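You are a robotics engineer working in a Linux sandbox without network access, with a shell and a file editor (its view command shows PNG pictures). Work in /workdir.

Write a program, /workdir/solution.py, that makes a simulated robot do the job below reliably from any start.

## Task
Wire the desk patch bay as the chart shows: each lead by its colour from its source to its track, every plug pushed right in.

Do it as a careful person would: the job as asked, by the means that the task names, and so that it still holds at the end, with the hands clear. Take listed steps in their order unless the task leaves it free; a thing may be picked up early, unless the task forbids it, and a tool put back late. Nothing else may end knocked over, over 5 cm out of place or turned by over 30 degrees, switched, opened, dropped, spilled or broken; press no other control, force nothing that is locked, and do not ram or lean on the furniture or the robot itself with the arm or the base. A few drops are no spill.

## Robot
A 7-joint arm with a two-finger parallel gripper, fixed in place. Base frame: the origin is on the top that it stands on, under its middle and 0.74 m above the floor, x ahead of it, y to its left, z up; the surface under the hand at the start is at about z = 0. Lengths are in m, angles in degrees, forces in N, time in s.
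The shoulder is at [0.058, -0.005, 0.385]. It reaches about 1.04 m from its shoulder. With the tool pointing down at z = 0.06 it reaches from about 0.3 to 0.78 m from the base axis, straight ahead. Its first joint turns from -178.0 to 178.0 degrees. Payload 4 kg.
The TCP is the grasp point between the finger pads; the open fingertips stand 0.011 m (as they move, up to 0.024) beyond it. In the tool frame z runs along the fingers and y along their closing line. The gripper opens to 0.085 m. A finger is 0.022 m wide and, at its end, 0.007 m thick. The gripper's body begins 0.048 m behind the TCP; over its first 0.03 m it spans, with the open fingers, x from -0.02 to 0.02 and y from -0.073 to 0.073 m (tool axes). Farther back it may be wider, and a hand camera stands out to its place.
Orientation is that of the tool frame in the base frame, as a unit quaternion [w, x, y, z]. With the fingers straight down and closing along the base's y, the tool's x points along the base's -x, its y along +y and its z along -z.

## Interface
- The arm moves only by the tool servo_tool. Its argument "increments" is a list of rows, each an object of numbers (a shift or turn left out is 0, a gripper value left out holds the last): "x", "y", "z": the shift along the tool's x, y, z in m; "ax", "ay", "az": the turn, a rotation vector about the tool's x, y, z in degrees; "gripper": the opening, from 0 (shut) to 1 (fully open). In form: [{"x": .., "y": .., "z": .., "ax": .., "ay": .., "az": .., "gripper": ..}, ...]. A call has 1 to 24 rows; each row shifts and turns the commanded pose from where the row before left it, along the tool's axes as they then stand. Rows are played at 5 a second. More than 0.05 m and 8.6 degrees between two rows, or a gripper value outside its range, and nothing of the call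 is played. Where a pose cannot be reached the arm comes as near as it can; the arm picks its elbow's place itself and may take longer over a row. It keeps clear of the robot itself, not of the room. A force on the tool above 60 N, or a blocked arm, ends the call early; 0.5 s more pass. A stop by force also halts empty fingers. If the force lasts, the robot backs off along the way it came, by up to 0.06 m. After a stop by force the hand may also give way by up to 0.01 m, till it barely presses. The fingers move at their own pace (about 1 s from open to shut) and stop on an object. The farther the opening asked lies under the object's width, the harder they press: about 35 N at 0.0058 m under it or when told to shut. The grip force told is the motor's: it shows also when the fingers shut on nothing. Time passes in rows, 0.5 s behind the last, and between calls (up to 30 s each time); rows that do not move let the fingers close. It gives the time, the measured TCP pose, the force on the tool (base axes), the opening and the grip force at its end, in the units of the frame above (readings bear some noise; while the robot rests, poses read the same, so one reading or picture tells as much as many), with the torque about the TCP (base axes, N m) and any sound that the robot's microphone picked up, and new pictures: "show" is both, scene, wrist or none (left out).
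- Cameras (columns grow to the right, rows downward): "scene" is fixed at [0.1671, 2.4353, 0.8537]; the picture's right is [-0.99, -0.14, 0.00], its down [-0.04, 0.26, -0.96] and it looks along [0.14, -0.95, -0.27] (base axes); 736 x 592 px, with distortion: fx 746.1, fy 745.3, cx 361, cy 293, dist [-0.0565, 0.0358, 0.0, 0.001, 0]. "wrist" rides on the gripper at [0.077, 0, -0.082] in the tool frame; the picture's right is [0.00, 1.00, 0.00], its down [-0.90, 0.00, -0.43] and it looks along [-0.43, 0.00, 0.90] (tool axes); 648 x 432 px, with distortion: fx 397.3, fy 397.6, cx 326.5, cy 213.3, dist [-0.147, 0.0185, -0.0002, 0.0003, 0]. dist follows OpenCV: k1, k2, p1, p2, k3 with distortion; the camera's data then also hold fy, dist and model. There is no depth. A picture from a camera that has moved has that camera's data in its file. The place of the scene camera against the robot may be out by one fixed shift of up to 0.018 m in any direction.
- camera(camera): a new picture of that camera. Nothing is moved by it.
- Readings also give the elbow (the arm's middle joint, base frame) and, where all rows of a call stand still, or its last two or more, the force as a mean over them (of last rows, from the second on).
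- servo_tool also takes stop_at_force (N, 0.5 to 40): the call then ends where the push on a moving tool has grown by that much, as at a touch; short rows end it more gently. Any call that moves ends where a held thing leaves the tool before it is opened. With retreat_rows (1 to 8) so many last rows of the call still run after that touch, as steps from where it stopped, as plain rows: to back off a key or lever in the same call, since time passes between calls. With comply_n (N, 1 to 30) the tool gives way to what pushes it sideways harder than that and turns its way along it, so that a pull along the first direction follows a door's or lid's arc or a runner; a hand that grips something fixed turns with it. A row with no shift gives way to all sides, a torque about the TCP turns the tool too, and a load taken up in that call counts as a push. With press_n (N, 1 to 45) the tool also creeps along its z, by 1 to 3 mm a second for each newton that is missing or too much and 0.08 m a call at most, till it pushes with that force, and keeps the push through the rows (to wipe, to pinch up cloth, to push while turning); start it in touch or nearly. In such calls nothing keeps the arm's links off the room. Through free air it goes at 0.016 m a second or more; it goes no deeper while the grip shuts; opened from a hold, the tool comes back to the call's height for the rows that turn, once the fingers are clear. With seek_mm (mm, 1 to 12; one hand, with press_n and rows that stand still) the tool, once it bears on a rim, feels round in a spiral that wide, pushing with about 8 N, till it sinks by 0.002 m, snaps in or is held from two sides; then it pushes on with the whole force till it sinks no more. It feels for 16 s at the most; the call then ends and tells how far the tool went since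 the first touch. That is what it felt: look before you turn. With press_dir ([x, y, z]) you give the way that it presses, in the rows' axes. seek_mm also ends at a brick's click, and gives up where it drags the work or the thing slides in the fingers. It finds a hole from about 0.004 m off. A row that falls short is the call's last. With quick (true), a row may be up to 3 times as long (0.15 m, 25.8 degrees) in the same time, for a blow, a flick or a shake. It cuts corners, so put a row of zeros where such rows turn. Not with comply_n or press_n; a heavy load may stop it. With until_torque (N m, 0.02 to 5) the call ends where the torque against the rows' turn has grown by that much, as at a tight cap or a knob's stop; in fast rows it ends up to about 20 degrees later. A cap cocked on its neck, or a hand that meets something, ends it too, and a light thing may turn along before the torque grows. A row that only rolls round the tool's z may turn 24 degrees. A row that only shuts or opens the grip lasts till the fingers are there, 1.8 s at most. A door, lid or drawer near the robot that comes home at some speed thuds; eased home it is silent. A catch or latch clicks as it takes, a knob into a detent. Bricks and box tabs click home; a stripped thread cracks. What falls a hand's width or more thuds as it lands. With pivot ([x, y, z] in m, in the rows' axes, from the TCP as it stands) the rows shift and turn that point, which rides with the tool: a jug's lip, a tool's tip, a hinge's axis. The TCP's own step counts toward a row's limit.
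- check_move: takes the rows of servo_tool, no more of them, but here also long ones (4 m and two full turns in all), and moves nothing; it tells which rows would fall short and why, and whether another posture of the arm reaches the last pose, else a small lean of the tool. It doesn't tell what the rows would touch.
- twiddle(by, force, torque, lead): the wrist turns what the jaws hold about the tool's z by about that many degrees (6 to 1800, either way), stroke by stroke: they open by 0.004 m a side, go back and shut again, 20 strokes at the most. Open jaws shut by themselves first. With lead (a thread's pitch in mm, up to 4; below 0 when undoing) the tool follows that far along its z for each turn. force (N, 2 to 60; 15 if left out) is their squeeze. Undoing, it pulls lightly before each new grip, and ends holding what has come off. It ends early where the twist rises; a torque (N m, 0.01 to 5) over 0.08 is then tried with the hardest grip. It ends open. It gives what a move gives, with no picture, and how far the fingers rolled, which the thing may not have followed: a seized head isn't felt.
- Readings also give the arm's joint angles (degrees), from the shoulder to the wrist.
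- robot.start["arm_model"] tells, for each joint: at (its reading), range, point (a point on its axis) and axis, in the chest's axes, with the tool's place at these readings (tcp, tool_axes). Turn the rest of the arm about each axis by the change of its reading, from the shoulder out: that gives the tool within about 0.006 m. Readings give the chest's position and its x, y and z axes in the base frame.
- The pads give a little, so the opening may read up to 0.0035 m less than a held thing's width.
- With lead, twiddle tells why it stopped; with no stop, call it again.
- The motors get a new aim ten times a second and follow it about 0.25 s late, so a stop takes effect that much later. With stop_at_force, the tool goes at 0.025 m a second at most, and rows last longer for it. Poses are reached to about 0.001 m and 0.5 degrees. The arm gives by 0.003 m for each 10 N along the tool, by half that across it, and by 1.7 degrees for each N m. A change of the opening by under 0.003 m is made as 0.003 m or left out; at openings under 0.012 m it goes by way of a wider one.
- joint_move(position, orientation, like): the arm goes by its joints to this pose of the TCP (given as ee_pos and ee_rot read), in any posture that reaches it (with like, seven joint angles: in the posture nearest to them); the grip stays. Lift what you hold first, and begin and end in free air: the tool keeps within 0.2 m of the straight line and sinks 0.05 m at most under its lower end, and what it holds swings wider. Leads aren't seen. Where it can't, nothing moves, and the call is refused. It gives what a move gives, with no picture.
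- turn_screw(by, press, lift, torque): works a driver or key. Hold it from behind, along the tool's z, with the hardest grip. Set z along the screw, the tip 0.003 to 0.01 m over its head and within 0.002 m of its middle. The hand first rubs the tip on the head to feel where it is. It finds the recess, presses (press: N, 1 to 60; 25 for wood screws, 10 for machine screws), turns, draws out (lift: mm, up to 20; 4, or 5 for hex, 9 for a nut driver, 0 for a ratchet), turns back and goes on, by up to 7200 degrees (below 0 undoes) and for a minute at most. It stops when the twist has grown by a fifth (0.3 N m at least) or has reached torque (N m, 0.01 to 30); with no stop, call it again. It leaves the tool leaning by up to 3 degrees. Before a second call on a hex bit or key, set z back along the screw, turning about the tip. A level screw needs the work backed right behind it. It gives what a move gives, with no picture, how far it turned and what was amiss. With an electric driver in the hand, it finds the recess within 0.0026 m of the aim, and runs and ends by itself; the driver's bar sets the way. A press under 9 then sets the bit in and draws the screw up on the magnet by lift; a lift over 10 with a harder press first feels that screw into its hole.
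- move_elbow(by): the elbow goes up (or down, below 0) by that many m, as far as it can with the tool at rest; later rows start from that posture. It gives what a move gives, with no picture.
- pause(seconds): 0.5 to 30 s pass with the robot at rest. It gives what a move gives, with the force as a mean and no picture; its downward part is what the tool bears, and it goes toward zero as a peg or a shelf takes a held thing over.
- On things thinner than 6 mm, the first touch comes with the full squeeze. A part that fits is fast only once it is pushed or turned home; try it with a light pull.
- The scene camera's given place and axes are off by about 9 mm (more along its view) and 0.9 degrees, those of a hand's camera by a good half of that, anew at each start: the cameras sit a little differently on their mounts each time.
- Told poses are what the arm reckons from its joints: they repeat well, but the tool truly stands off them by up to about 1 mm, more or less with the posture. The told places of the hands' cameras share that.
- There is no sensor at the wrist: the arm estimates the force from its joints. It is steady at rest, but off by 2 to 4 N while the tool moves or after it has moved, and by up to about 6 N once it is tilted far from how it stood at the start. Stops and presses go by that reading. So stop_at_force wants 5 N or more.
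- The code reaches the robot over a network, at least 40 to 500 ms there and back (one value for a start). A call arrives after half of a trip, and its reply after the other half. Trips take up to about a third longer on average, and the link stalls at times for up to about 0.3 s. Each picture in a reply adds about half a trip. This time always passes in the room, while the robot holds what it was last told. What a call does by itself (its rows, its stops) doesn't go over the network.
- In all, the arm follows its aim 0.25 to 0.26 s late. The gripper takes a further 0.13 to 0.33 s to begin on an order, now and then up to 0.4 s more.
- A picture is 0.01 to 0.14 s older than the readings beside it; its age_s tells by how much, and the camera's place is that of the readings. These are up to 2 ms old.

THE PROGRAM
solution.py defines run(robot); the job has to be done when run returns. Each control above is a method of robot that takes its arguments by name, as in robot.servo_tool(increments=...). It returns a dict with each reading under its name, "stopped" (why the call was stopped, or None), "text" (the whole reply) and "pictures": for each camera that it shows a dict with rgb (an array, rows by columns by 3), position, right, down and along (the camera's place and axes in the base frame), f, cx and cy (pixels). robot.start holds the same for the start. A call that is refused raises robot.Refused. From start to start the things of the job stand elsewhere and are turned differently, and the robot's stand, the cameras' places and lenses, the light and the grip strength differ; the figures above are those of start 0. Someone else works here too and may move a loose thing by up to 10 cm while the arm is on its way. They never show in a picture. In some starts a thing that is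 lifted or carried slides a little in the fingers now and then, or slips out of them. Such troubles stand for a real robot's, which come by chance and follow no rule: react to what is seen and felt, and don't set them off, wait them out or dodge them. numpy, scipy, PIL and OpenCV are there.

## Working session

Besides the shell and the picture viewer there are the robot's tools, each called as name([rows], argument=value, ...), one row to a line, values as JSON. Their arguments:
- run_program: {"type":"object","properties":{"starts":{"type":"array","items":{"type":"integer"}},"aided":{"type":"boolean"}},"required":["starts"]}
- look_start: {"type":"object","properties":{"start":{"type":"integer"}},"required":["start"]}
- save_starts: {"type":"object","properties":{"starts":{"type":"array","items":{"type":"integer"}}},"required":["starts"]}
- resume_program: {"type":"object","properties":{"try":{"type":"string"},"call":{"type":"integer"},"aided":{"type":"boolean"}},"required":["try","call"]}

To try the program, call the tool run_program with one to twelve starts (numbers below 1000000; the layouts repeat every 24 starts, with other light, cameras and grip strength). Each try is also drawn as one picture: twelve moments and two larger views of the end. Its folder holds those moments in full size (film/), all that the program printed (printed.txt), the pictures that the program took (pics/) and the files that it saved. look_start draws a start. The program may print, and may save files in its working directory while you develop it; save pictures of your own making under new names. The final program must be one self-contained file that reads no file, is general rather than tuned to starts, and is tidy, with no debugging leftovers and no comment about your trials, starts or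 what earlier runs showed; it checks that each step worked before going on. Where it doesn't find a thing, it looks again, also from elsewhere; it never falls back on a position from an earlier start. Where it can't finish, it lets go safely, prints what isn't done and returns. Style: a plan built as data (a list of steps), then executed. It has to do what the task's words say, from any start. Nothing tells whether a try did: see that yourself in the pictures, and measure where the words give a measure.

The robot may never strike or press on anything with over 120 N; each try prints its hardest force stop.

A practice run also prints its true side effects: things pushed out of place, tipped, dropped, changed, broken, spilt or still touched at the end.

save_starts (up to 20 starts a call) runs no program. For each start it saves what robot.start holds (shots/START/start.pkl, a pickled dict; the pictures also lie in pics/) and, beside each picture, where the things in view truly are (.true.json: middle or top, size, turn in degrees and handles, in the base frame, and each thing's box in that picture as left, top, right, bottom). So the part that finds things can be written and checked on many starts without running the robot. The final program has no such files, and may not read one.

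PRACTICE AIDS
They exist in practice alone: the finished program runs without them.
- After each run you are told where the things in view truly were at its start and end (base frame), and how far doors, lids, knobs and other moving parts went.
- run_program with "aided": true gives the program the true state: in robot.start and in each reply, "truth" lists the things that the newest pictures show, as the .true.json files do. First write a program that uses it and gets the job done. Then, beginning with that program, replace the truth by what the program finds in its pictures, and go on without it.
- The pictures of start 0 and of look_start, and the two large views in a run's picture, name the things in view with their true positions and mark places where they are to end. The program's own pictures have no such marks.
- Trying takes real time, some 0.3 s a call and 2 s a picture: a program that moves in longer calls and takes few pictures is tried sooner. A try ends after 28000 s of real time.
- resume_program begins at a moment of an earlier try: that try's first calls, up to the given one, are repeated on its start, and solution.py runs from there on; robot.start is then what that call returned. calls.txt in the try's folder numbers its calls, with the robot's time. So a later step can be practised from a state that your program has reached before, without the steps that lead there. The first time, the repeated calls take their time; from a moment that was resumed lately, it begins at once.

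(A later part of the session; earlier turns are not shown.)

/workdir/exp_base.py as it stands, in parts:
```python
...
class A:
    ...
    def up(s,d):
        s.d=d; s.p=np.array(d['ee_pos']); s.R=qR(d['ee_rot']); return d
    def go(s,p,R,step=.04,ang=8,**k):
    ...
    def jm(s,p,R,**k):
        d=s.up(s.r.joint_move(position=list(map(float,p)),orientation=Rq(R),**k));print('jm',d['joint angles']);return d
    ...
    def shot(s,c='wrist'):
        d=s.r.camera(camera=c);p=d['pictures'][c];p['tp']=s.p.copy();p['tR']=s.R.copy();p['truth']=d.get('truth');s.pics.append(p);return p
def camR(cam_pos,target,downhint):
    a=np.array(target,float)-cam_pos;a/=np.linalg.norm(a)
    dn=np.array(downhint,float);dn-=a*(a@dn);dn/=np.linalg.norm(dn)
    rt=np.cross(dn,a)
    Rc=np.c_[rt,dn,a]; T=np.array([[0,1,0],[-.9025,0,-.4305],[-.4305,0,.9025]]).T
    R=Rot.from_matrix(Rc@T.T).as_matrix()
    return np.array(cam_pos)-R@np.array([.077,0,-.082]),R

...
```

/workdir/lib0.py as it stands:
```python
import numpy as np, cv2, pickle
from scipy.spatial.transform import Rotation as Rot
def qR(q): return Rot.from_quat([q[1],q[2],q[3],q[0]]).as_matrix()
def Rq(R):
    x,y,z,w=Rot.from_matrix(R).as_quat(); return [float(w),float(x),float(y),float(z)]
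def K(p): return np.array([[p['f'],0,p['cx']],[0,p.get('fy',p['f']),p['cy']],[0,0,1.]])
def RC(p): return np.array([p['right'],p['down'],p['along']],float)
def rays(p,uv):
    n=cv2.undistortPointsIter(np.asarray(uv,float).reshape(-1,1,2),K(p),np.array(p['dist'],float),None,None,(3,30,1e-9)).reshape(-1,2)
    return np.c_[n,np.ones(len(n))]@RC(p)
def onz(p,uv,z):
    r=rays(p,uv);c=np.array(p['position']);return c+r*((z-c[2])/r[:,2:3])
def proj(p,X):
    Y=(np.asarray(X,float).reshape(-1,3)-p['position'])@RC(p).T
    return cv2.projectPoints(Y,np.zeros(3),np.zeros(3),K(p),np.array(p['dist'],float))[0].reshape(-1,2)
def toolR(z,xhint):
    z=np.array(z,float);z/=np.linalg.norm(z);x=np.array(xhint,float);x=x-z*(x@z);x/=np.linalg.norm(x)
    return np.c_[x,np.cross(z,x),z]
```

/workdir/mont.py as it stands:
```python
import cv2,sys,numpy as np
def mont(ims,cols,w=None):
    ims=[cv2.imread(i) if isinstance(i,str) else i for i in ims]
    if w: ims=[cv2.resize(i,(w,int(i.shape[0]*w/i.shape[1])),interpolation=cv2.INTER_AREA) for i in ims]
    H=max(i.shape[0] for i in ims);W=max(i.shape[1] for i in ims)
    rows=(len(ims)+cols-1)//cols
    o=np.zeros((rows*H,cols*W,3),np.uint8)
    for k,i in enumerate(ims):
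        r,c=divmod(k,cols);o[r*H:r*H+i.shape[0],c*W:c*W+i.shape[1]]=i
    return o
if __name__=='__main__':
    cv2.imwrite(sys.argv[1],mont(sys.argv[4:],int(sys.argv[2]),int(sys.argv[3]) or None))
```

View /workdir/v/a.png

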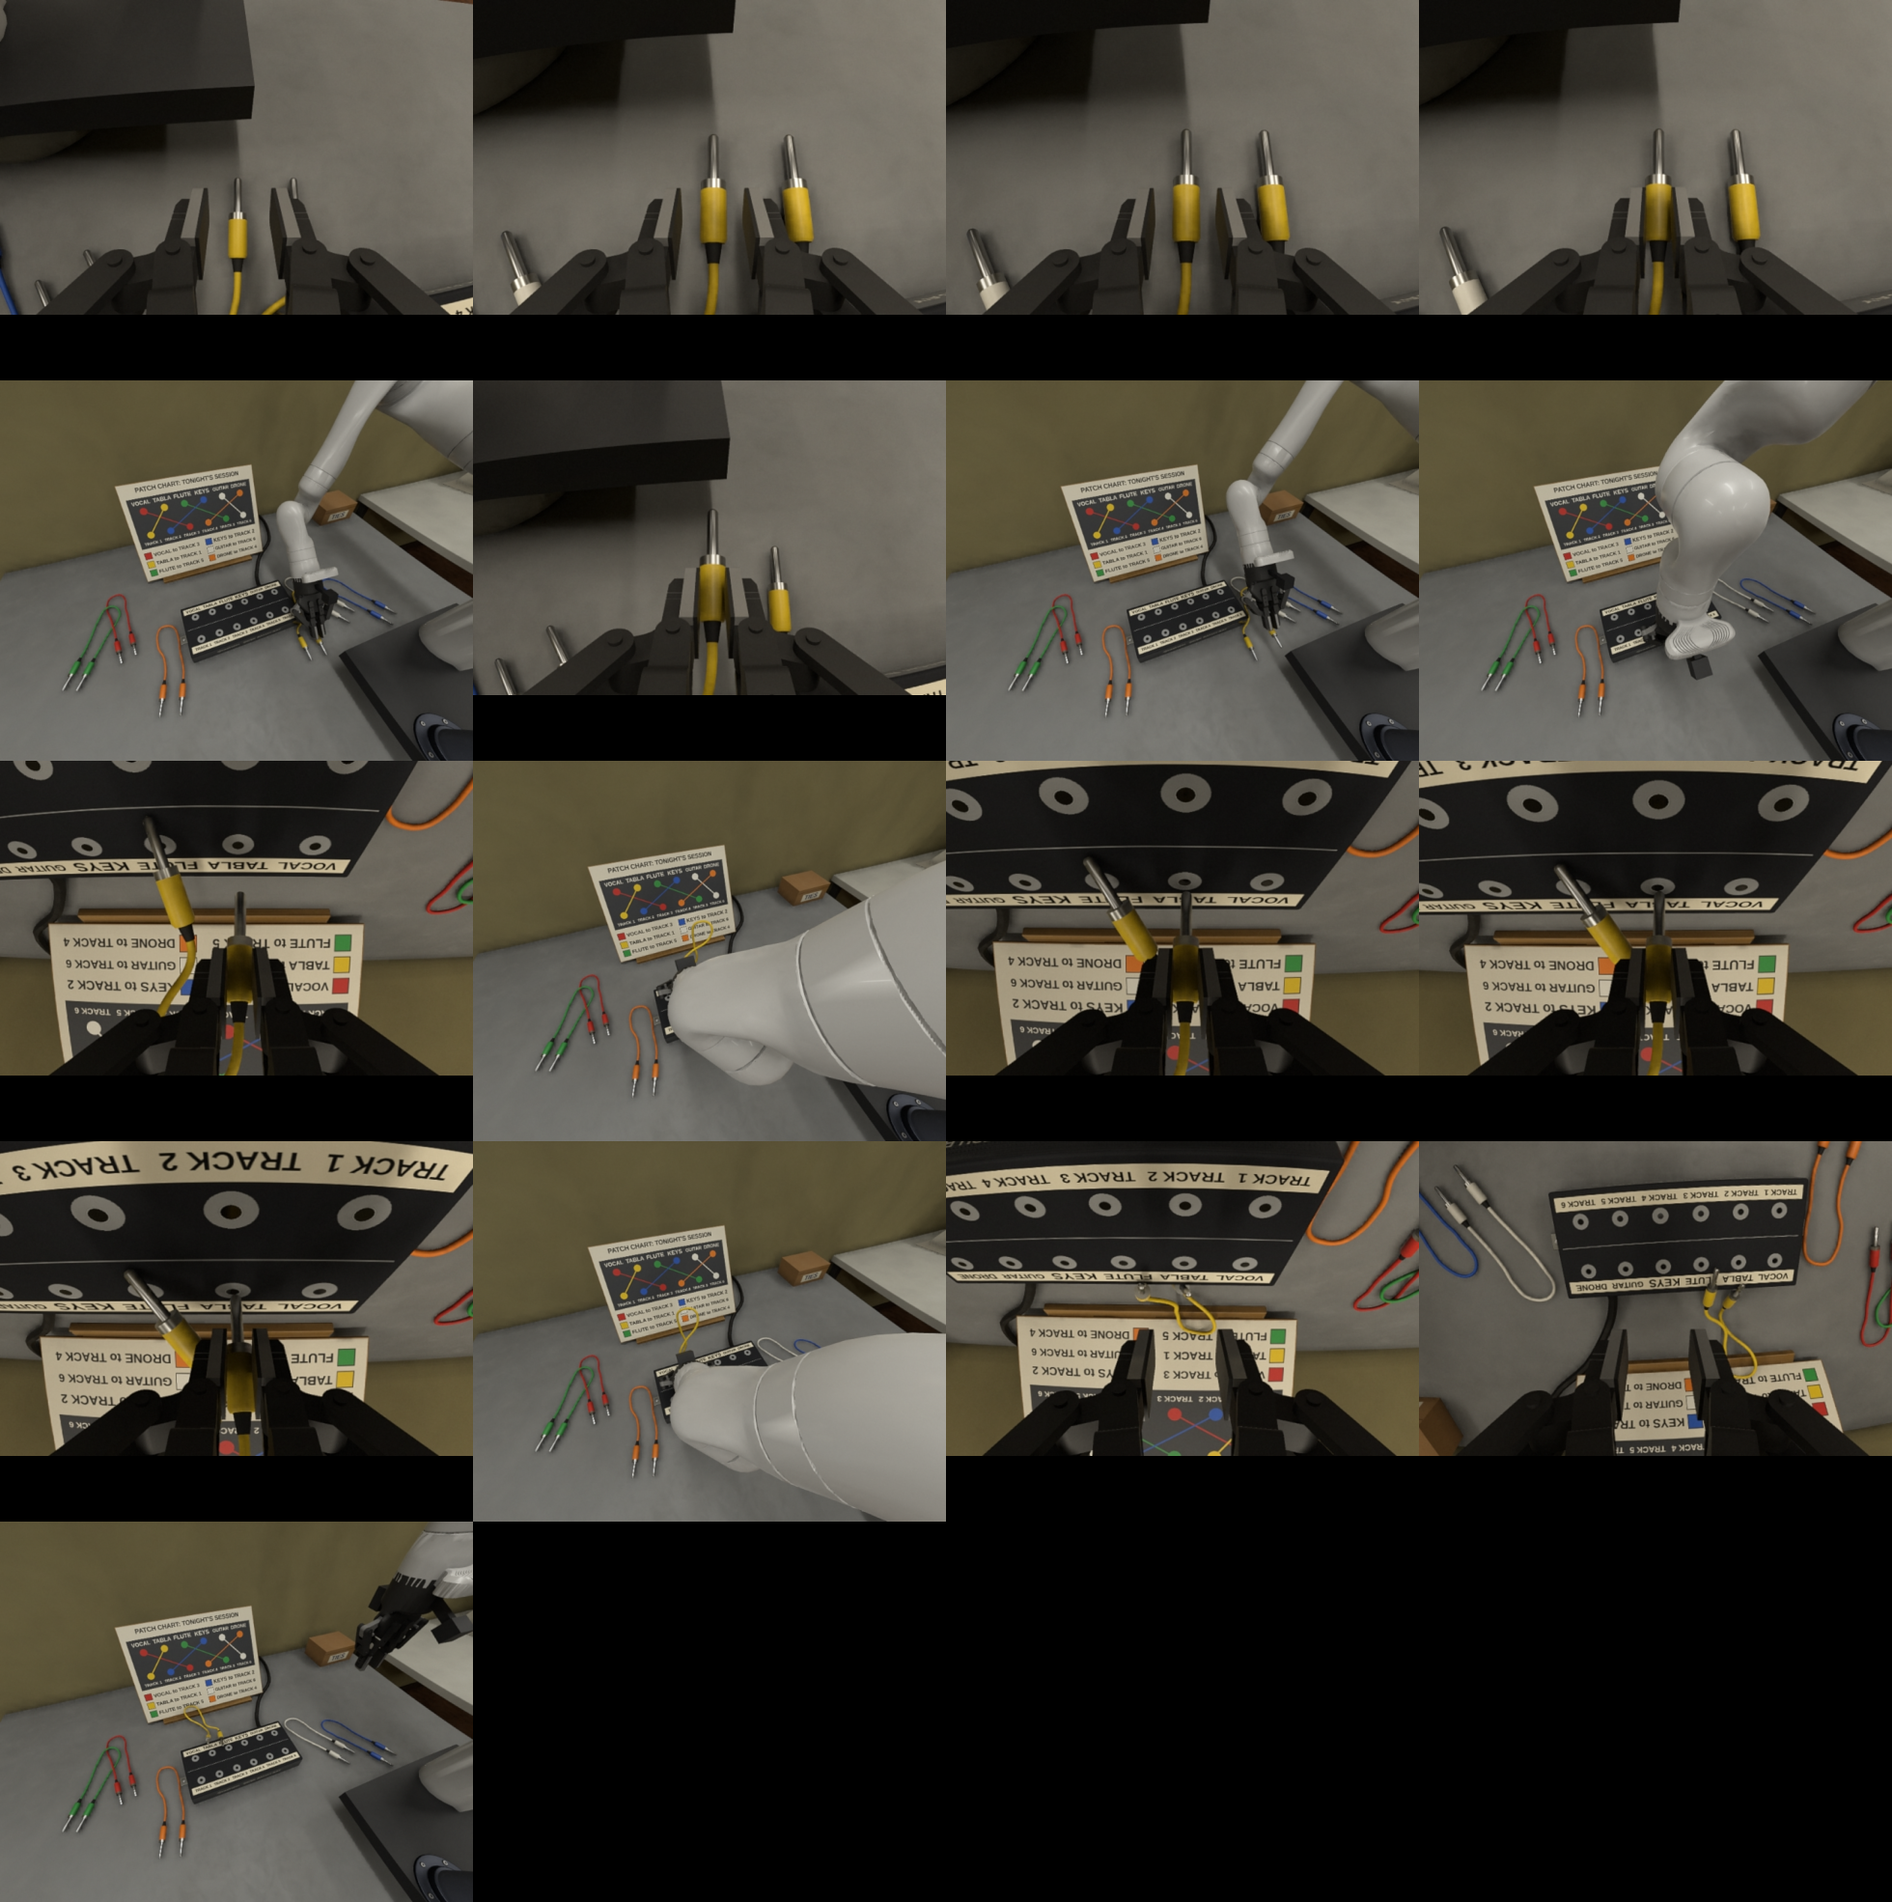

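```bash
cd /workdir; cat > exp2.py <<'E'
def run(robot):
    a=A(robot)
    az0=np.arctan2(a.p[1],a.p[0]-.06)
    def pose(az,r=.40,z=.62,rt=.5):
        e=np.array([np.cos(az),np.sin(az),0]);s=np.array([.06,0,0])
        return camR(s+e*r+Z*z,s+e*rt,-e)
    a.go(a.p*[1,1,0]+Z*.45,a.R)
    p,R=pose(az0)
    a.jm(p,R,like=[np.degrees(az0),10,0,80,0,60,0])
    for daz in (0,-35,35):
        p,R=pose(az0+np.radians(daz));a.go(p,R)
        if daz==0:
            for k in range(3):
                d=robot.pause(seconds=.5);print(d['ee_pos'],d['ee_rot'],d['time_s'])
            d=robot.check_move(increments=[dict(z=.1),dict(az=170),dict(z=.5),dict(x=.6)]);print(d)
            d=robot.check_move(increments=[dict(z=.1),dict(az=40)]);print(d)
        a.up(robot.servo_tool(increments=[{}]));a.shot()
    pickle.dump(a.pics,open('pics.pkl','wb'))
E
cat lib0.py exp_base.py exp2.py > solution.py
```

```text
(no output)
```

run_program(starts=[0], aided=true)

```text
start 0: the program ran to its end; ended at 22 s after 16 calls; force stops 0; side effects: none; picture: runs/010_start0/film.png
truly, at the start (base frame, m): red patch lead middle [0.79, -0.105, 0.003]; red plug middle [0.743, 0.003, 0.006], turned -146.0 degrees; red plug middle [0.706, -0.022, 0.006], turned -146.0 degrees; yellow patch lead middle [0.29, -0.167, 0.003]; yellow plug middle [0.307, -0.051, 0.006], turned -154.0 degrees; yellow plug middle [0.266, -0.07, 0.006], turned -154.0 degrees; green patch lead middle [0.95, -0.222, 0.003]; green plug middle [0.931, -0.106, 0.006], turned -160.0 degrees; green plug middle [0.889, -0.121, 0.006], turned -160.0 degrees; blue patch lead middle [0.184, -0.148, 0.003]; blue plug middle [0.18, -0.03, 0.006], turned -167.0 degrees; blue plug middle [0.136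, -0.041, 0.006], turned -167.0 degrees; white patch lead middle [0.134, -0.256, 0.004]; white plug middle [0.173, -0.145, 0.007], turned 171.0 degrees; white plug middle [0.13, -0.137, 0.006], turned 171.0 degrees; orange patch lead middle [0.654, -0.148, 0.003]
truly, at the end (base frame, m): red patch lead middle [0.79, -0.105, 0.003]; red plug middle [0.743, 0.003, 0.006], turned -146.0 degrees; red plug middle [0.706, -0.022, 0.006], turned -146.0 degrees; yellow patch lead middle [0.29, -0.167, 0.003]; yellow plug middle [0.307, -0.051, 0.006], turned -154.0 degrees; yellow plug middle [0.266, -0.07, 0.006], turned -154.0 degrees; green patch lead middle [0.95, -0.222, 0.003]; green plug middle [0.931, -0.106, 0.006], turned -160.0 degrees; green plug middle [0.889, -0.121, 0.006], turned -160.0 degrees; blue patch lead middle [0.184, -0.148, 0.003]; blue plug middle [0.18, -0.03, 0.006], turned -167.0 degrees; blue plug middle [0.136, -0.041, 0.006], turned -167.0 degrees; white patch lead middle [0.134, -0.256, 0.004]; white plug middle [0.173, -0.145, 0.007], turned 171.0 degrees; white plug middle [0.13, -0.137, 0.006], turned 171.0 degrees; orange patch lead middle [0.654, -0.148, 0.003]
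.013]}, {'name': 'red plug', 'centre': [0.706, -0.022, 0.006], 'size': [0.013, 0.013, 0.073], 'yaw': -146.0, 'tilt': 90, 'foot_top_z': [0.0, 0.013]}, {'name': 'yellow patch lead', 'centre': [0.29, -0.167, 0.003], 'corners': [[0.322, -0.082, 0.006], [0.281, -0.101, 0.006], [0.251, -0.224, 0.003], [0.285, -0.227, 0.003]], 'top_z': 0.006}, {'name': 'yellow plug', 'centre': [0.307, -0.051, 0.006], 'size': [0.013, 0.013, 0.073], 'yaw': -154.0, 'tilt': 90, 'foot_top_z': [0.0, 0.013]}, {'name': 'yellow plug', 'centre': [0.266, -0.07, 0.006], 'size': [0.013, 0.013, 0.073], 'yaw': -154.0, 'tilt': 90, 'foot_top_z': [0.0, 0.013]}, {'name': 'green patch lead', 'centre': [0.95, -0.222, 0.003], 'corners': [[0.989, -0.278, 0.003], [0.943, -0.138, 0.006], [0.901, -0.154, 0.006], [0.951, -0.288, 0.003]], 'top_z': 0.006}, {'name': 'green plug', 'centre': [0.931, -0.106, 0.006], 'size': [0.013, 0.013, 0.073], 'yaw': -160.0, 'tilt': 90, 'foot_top_z': [0.0, 0.013]}, {'name': 'green plug', 'centre': [0.889, -0.121, 0.006], 'size': [0.013, 0.013, 0.073], 'yaw': -160.0, 'tilt': 90, 'foot_top_z': [0.0, 0.013]}, {'name': 'blue patch lead', 'centre': [0.184, -0.148, 0.003], 'corners': [[0.221, -0.204, 0.003], [0.188, -0.064, 0.006], [0.144, -0.074, 0.006], [0.184, -0.213, 0.003]], 'top_z': 0.006}, {'name': 'blue plug', 'centre': [0.18, -0.03, 0.006], 'size': [0.013, 0.013, 0.073], 'yaw': -167.0, 'tilt': 90, 'foot_top_z': [0.0, 0.013]}, {'name': 'blue plug', 'centre': [0.136, -0.041, 0.006], 'size': [0.013, 0.013, 0.073], 'yaw': -167.0, 'tilt': 90, 'foot_top_z': [0.0, 0.013]}, {'name': 'white patch lead', 'centre': [0.134, -0.256, 0.004], 'corners': [[0.168, -0.179, 0.008], [0.125, -0.171, 0.006], [0.104, -0.313, 0.003], [0.142, -0.323, 0.003]], 'top_z': 0.008}, {'name': 'white plug', 'centre': [0.173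, -0.145, 0.007], 'size': [0.013, 0.013, 0.073], 'yaw': 171.0, 'tilt': 88, 'foot_top_z': [-0.001, 0.015]}, {'name': 'white plug', 'centre': [0.13, -0.137, 0.006], 'size': [0.013, 0.013, 0.073], 'yaw': 171.0, 'tilt': 90, 'foot_top_z': [0.0, 0.013]}, {'name': 'orange patch lead', 'centre': [0.654, -0.148, 0.003], 'corners': [[0.704, -0.196, 0.003], [0.644, -0.082, 0.006], [0.6, -0.075, 0.007], [0.672, -0.207, 0.003]], 'top_z': 0.007}], 'pictures': {}}
go 16.5 err [ 0.4 -0.2 -0.5] [-0.1 -0.3  0.2] [1.2, 2.4, -0.5] 0.0852 None [-12.8, -14.9, 5.8, 110.3, 3.3, 49.6, -2.9]
go 20.6 err [ 0.6 -0.1 -0.4] [ 0.2  0.  -0. ] [-0.6, 0.5, -2.8] 0.0852 None [19.5, -15.3, -20.4, 109.2, -12.8, 51.3, 13.3]
```

```bash
cd /workdir; cd runs/010_start0/pics; python3 ../../../mont.py ../../../v/a.png 3 0 $(ls *.png | grep -v ^000)
```

```text
(no output)
```

View /workdir/v/a.png

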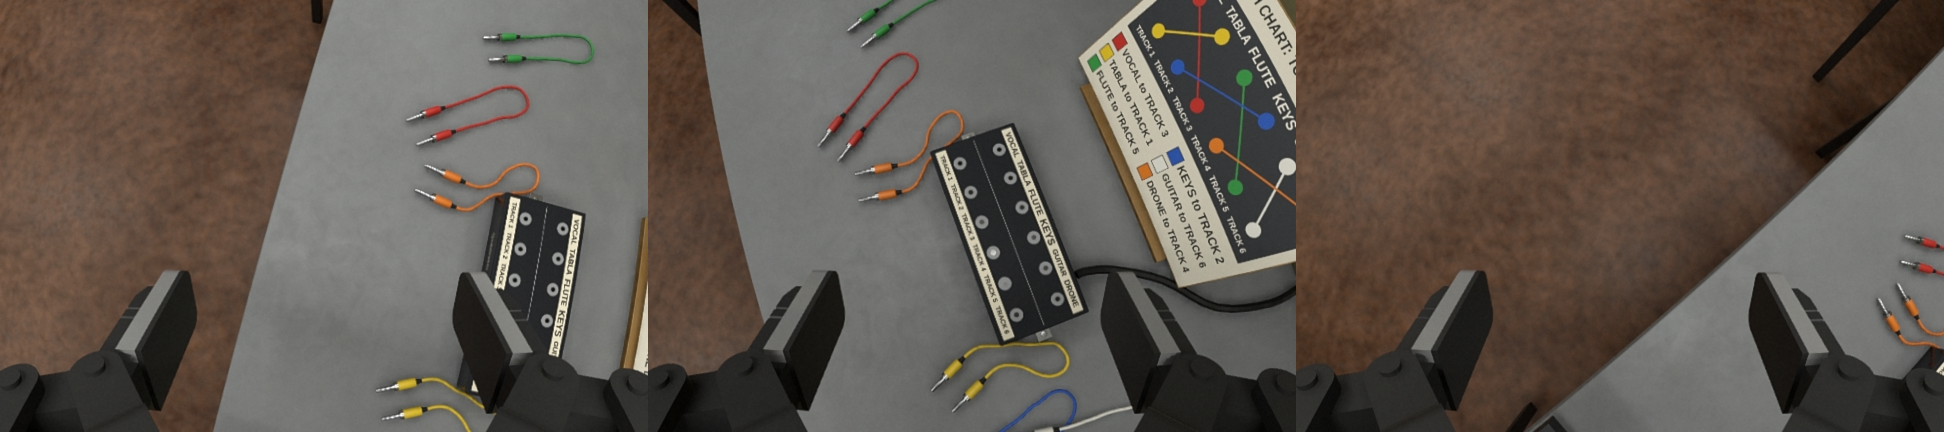

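```bash
cd /workdir; sed "s/'truth': .*//" runs/010_start0/printed.txt | cut -c1-900; cat runs/010_start0/calls.txt | tr '\n' ';'
```

```text
go 1.3 err [-0.6 -0.1  0.1] [0.  0.1 0. ] [0.9, 0.8, -1.4] 0.0852 None [-19.5, 17.3, -46.4, 83.4, 12.5, 84.5, 153.3]
jm [-10.4, -14.9, -16.8, 109.2, -10.9, 51.1, 11.5]
go 10.1 err [-0.7 -0.6  0.1] [ 0.1  0.1 -0.3] [0.6, 1.4, -1.4] 0.0852 None [-10.6, -15.1, -17.0, 109.3, -10.6, 51.1, 10.9]
[0.4307, 0.0945, 0.509] [-0.037, 0.948, 0.117, 0.295] 11.2
[0.4307, 0.0945, 0.509] [-0.037, 0.948, 0.117, 0.295] 12.2
[0.4307, 0.0945, 0.509] [-0.037, 0.948, 0.117, 0.295] 13.3
{'stopped': None, 'text': 'every row is in reach', 'every row is in reach': '', 
{'stopped': None, 'text': 'every row is in reach', 'every row is in reach': '', 
go 16.5 err [ 0.4 -0.2 -0.5] [-0.1 -0.3  0.2] [1.2, 2.4, -0.5] 0.0852 None [-12.8, -14.9, 5.8, 110.3, 3.3, 49.6, -2.9]
go 20.6 err [ 0.6 -0.1 -0.4] [ 0.2  0.  -0. ] [-0.6, 0.5, -2.8] 0.0852 None [19.5, -15.3, -20.4, 109.2, -12.8, 51.3, 13.3]
1 1.3 s servo_tool;2 9.3 s joint_move;3 10.1 s servo_tool;4 11.2 s pause;5 12.2 s pause;6 13.3 s pause;7 13.4 s check_move;8 13.6 s check_move;9 14.4 s servo_tool;10 14.5 s camera;11 16.5 s servo_tool;12 17.3 s servo_tool;13 17.4 s camera;14 20.6 s servo_tool;15 21.4 s servo_tool;16 21.5 s camera;
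```

```bash
cd /workdir; python3 - <<'E'
from lib0 import *
from mont import mont
o=[]
for i in range(24):
    s=pickle.load(open(f'shots/{i}/start.pkl','rb'));p=s['pictures']['scene']
    import json
    t=json.load(open(f'shots/{i}/pics/000_scene.true.json'))['things']
    c=np.mean([x['centre'] for x in t if x['name'] in('orange patch lead','yellow patch lead')],0) if i!=8 else np.array([.5,-.2,0])
    e=c[:2]-[.06,0];e/=np.linalg.norm(e);n=np.array([e[1],-e[0]])
    res=.0024
    A,B=np.meshgrid(np.arange(-.4,.4,res),np.arange(1.,-.1,-res))
    W=np.c_[.06+A.ravel()*n[0]+B.ravel()*e[0],A.ravel()*n[1]+B.ravel()*e[1],np.full(A.size,.025)]
    Y=(W-p['position'])@RC(p).T
    uv=proj(p,W);uv[(Y[:,2]<.05)|(np.hypot(Y[:,0],Y[:,1])>1.6*Y[:,2])]=-9
    uv=uv.reshape(*A.shape,2).astype(np.float32)
    im=cv2.remap(p['rgb'][...,::-1].copy(),uv[...,0],uv[...,1],cv2.INTER_CUBIC)
    for r in (.3,.5,.7,.9):cv2.circle(im,(int(.4/res),int(1/res)),int(r/res),(0,255,255),1)
    cv2.putText(im,f'{i} az{np.degrees(np.arctan2(e[1],e[0])):.0f}',(5,20),0,.7,(255,255,255),2)
    o.append(im)
cv2.imwrite('v/a.png',mont(o,6))
E
```

```text
(no output)
```

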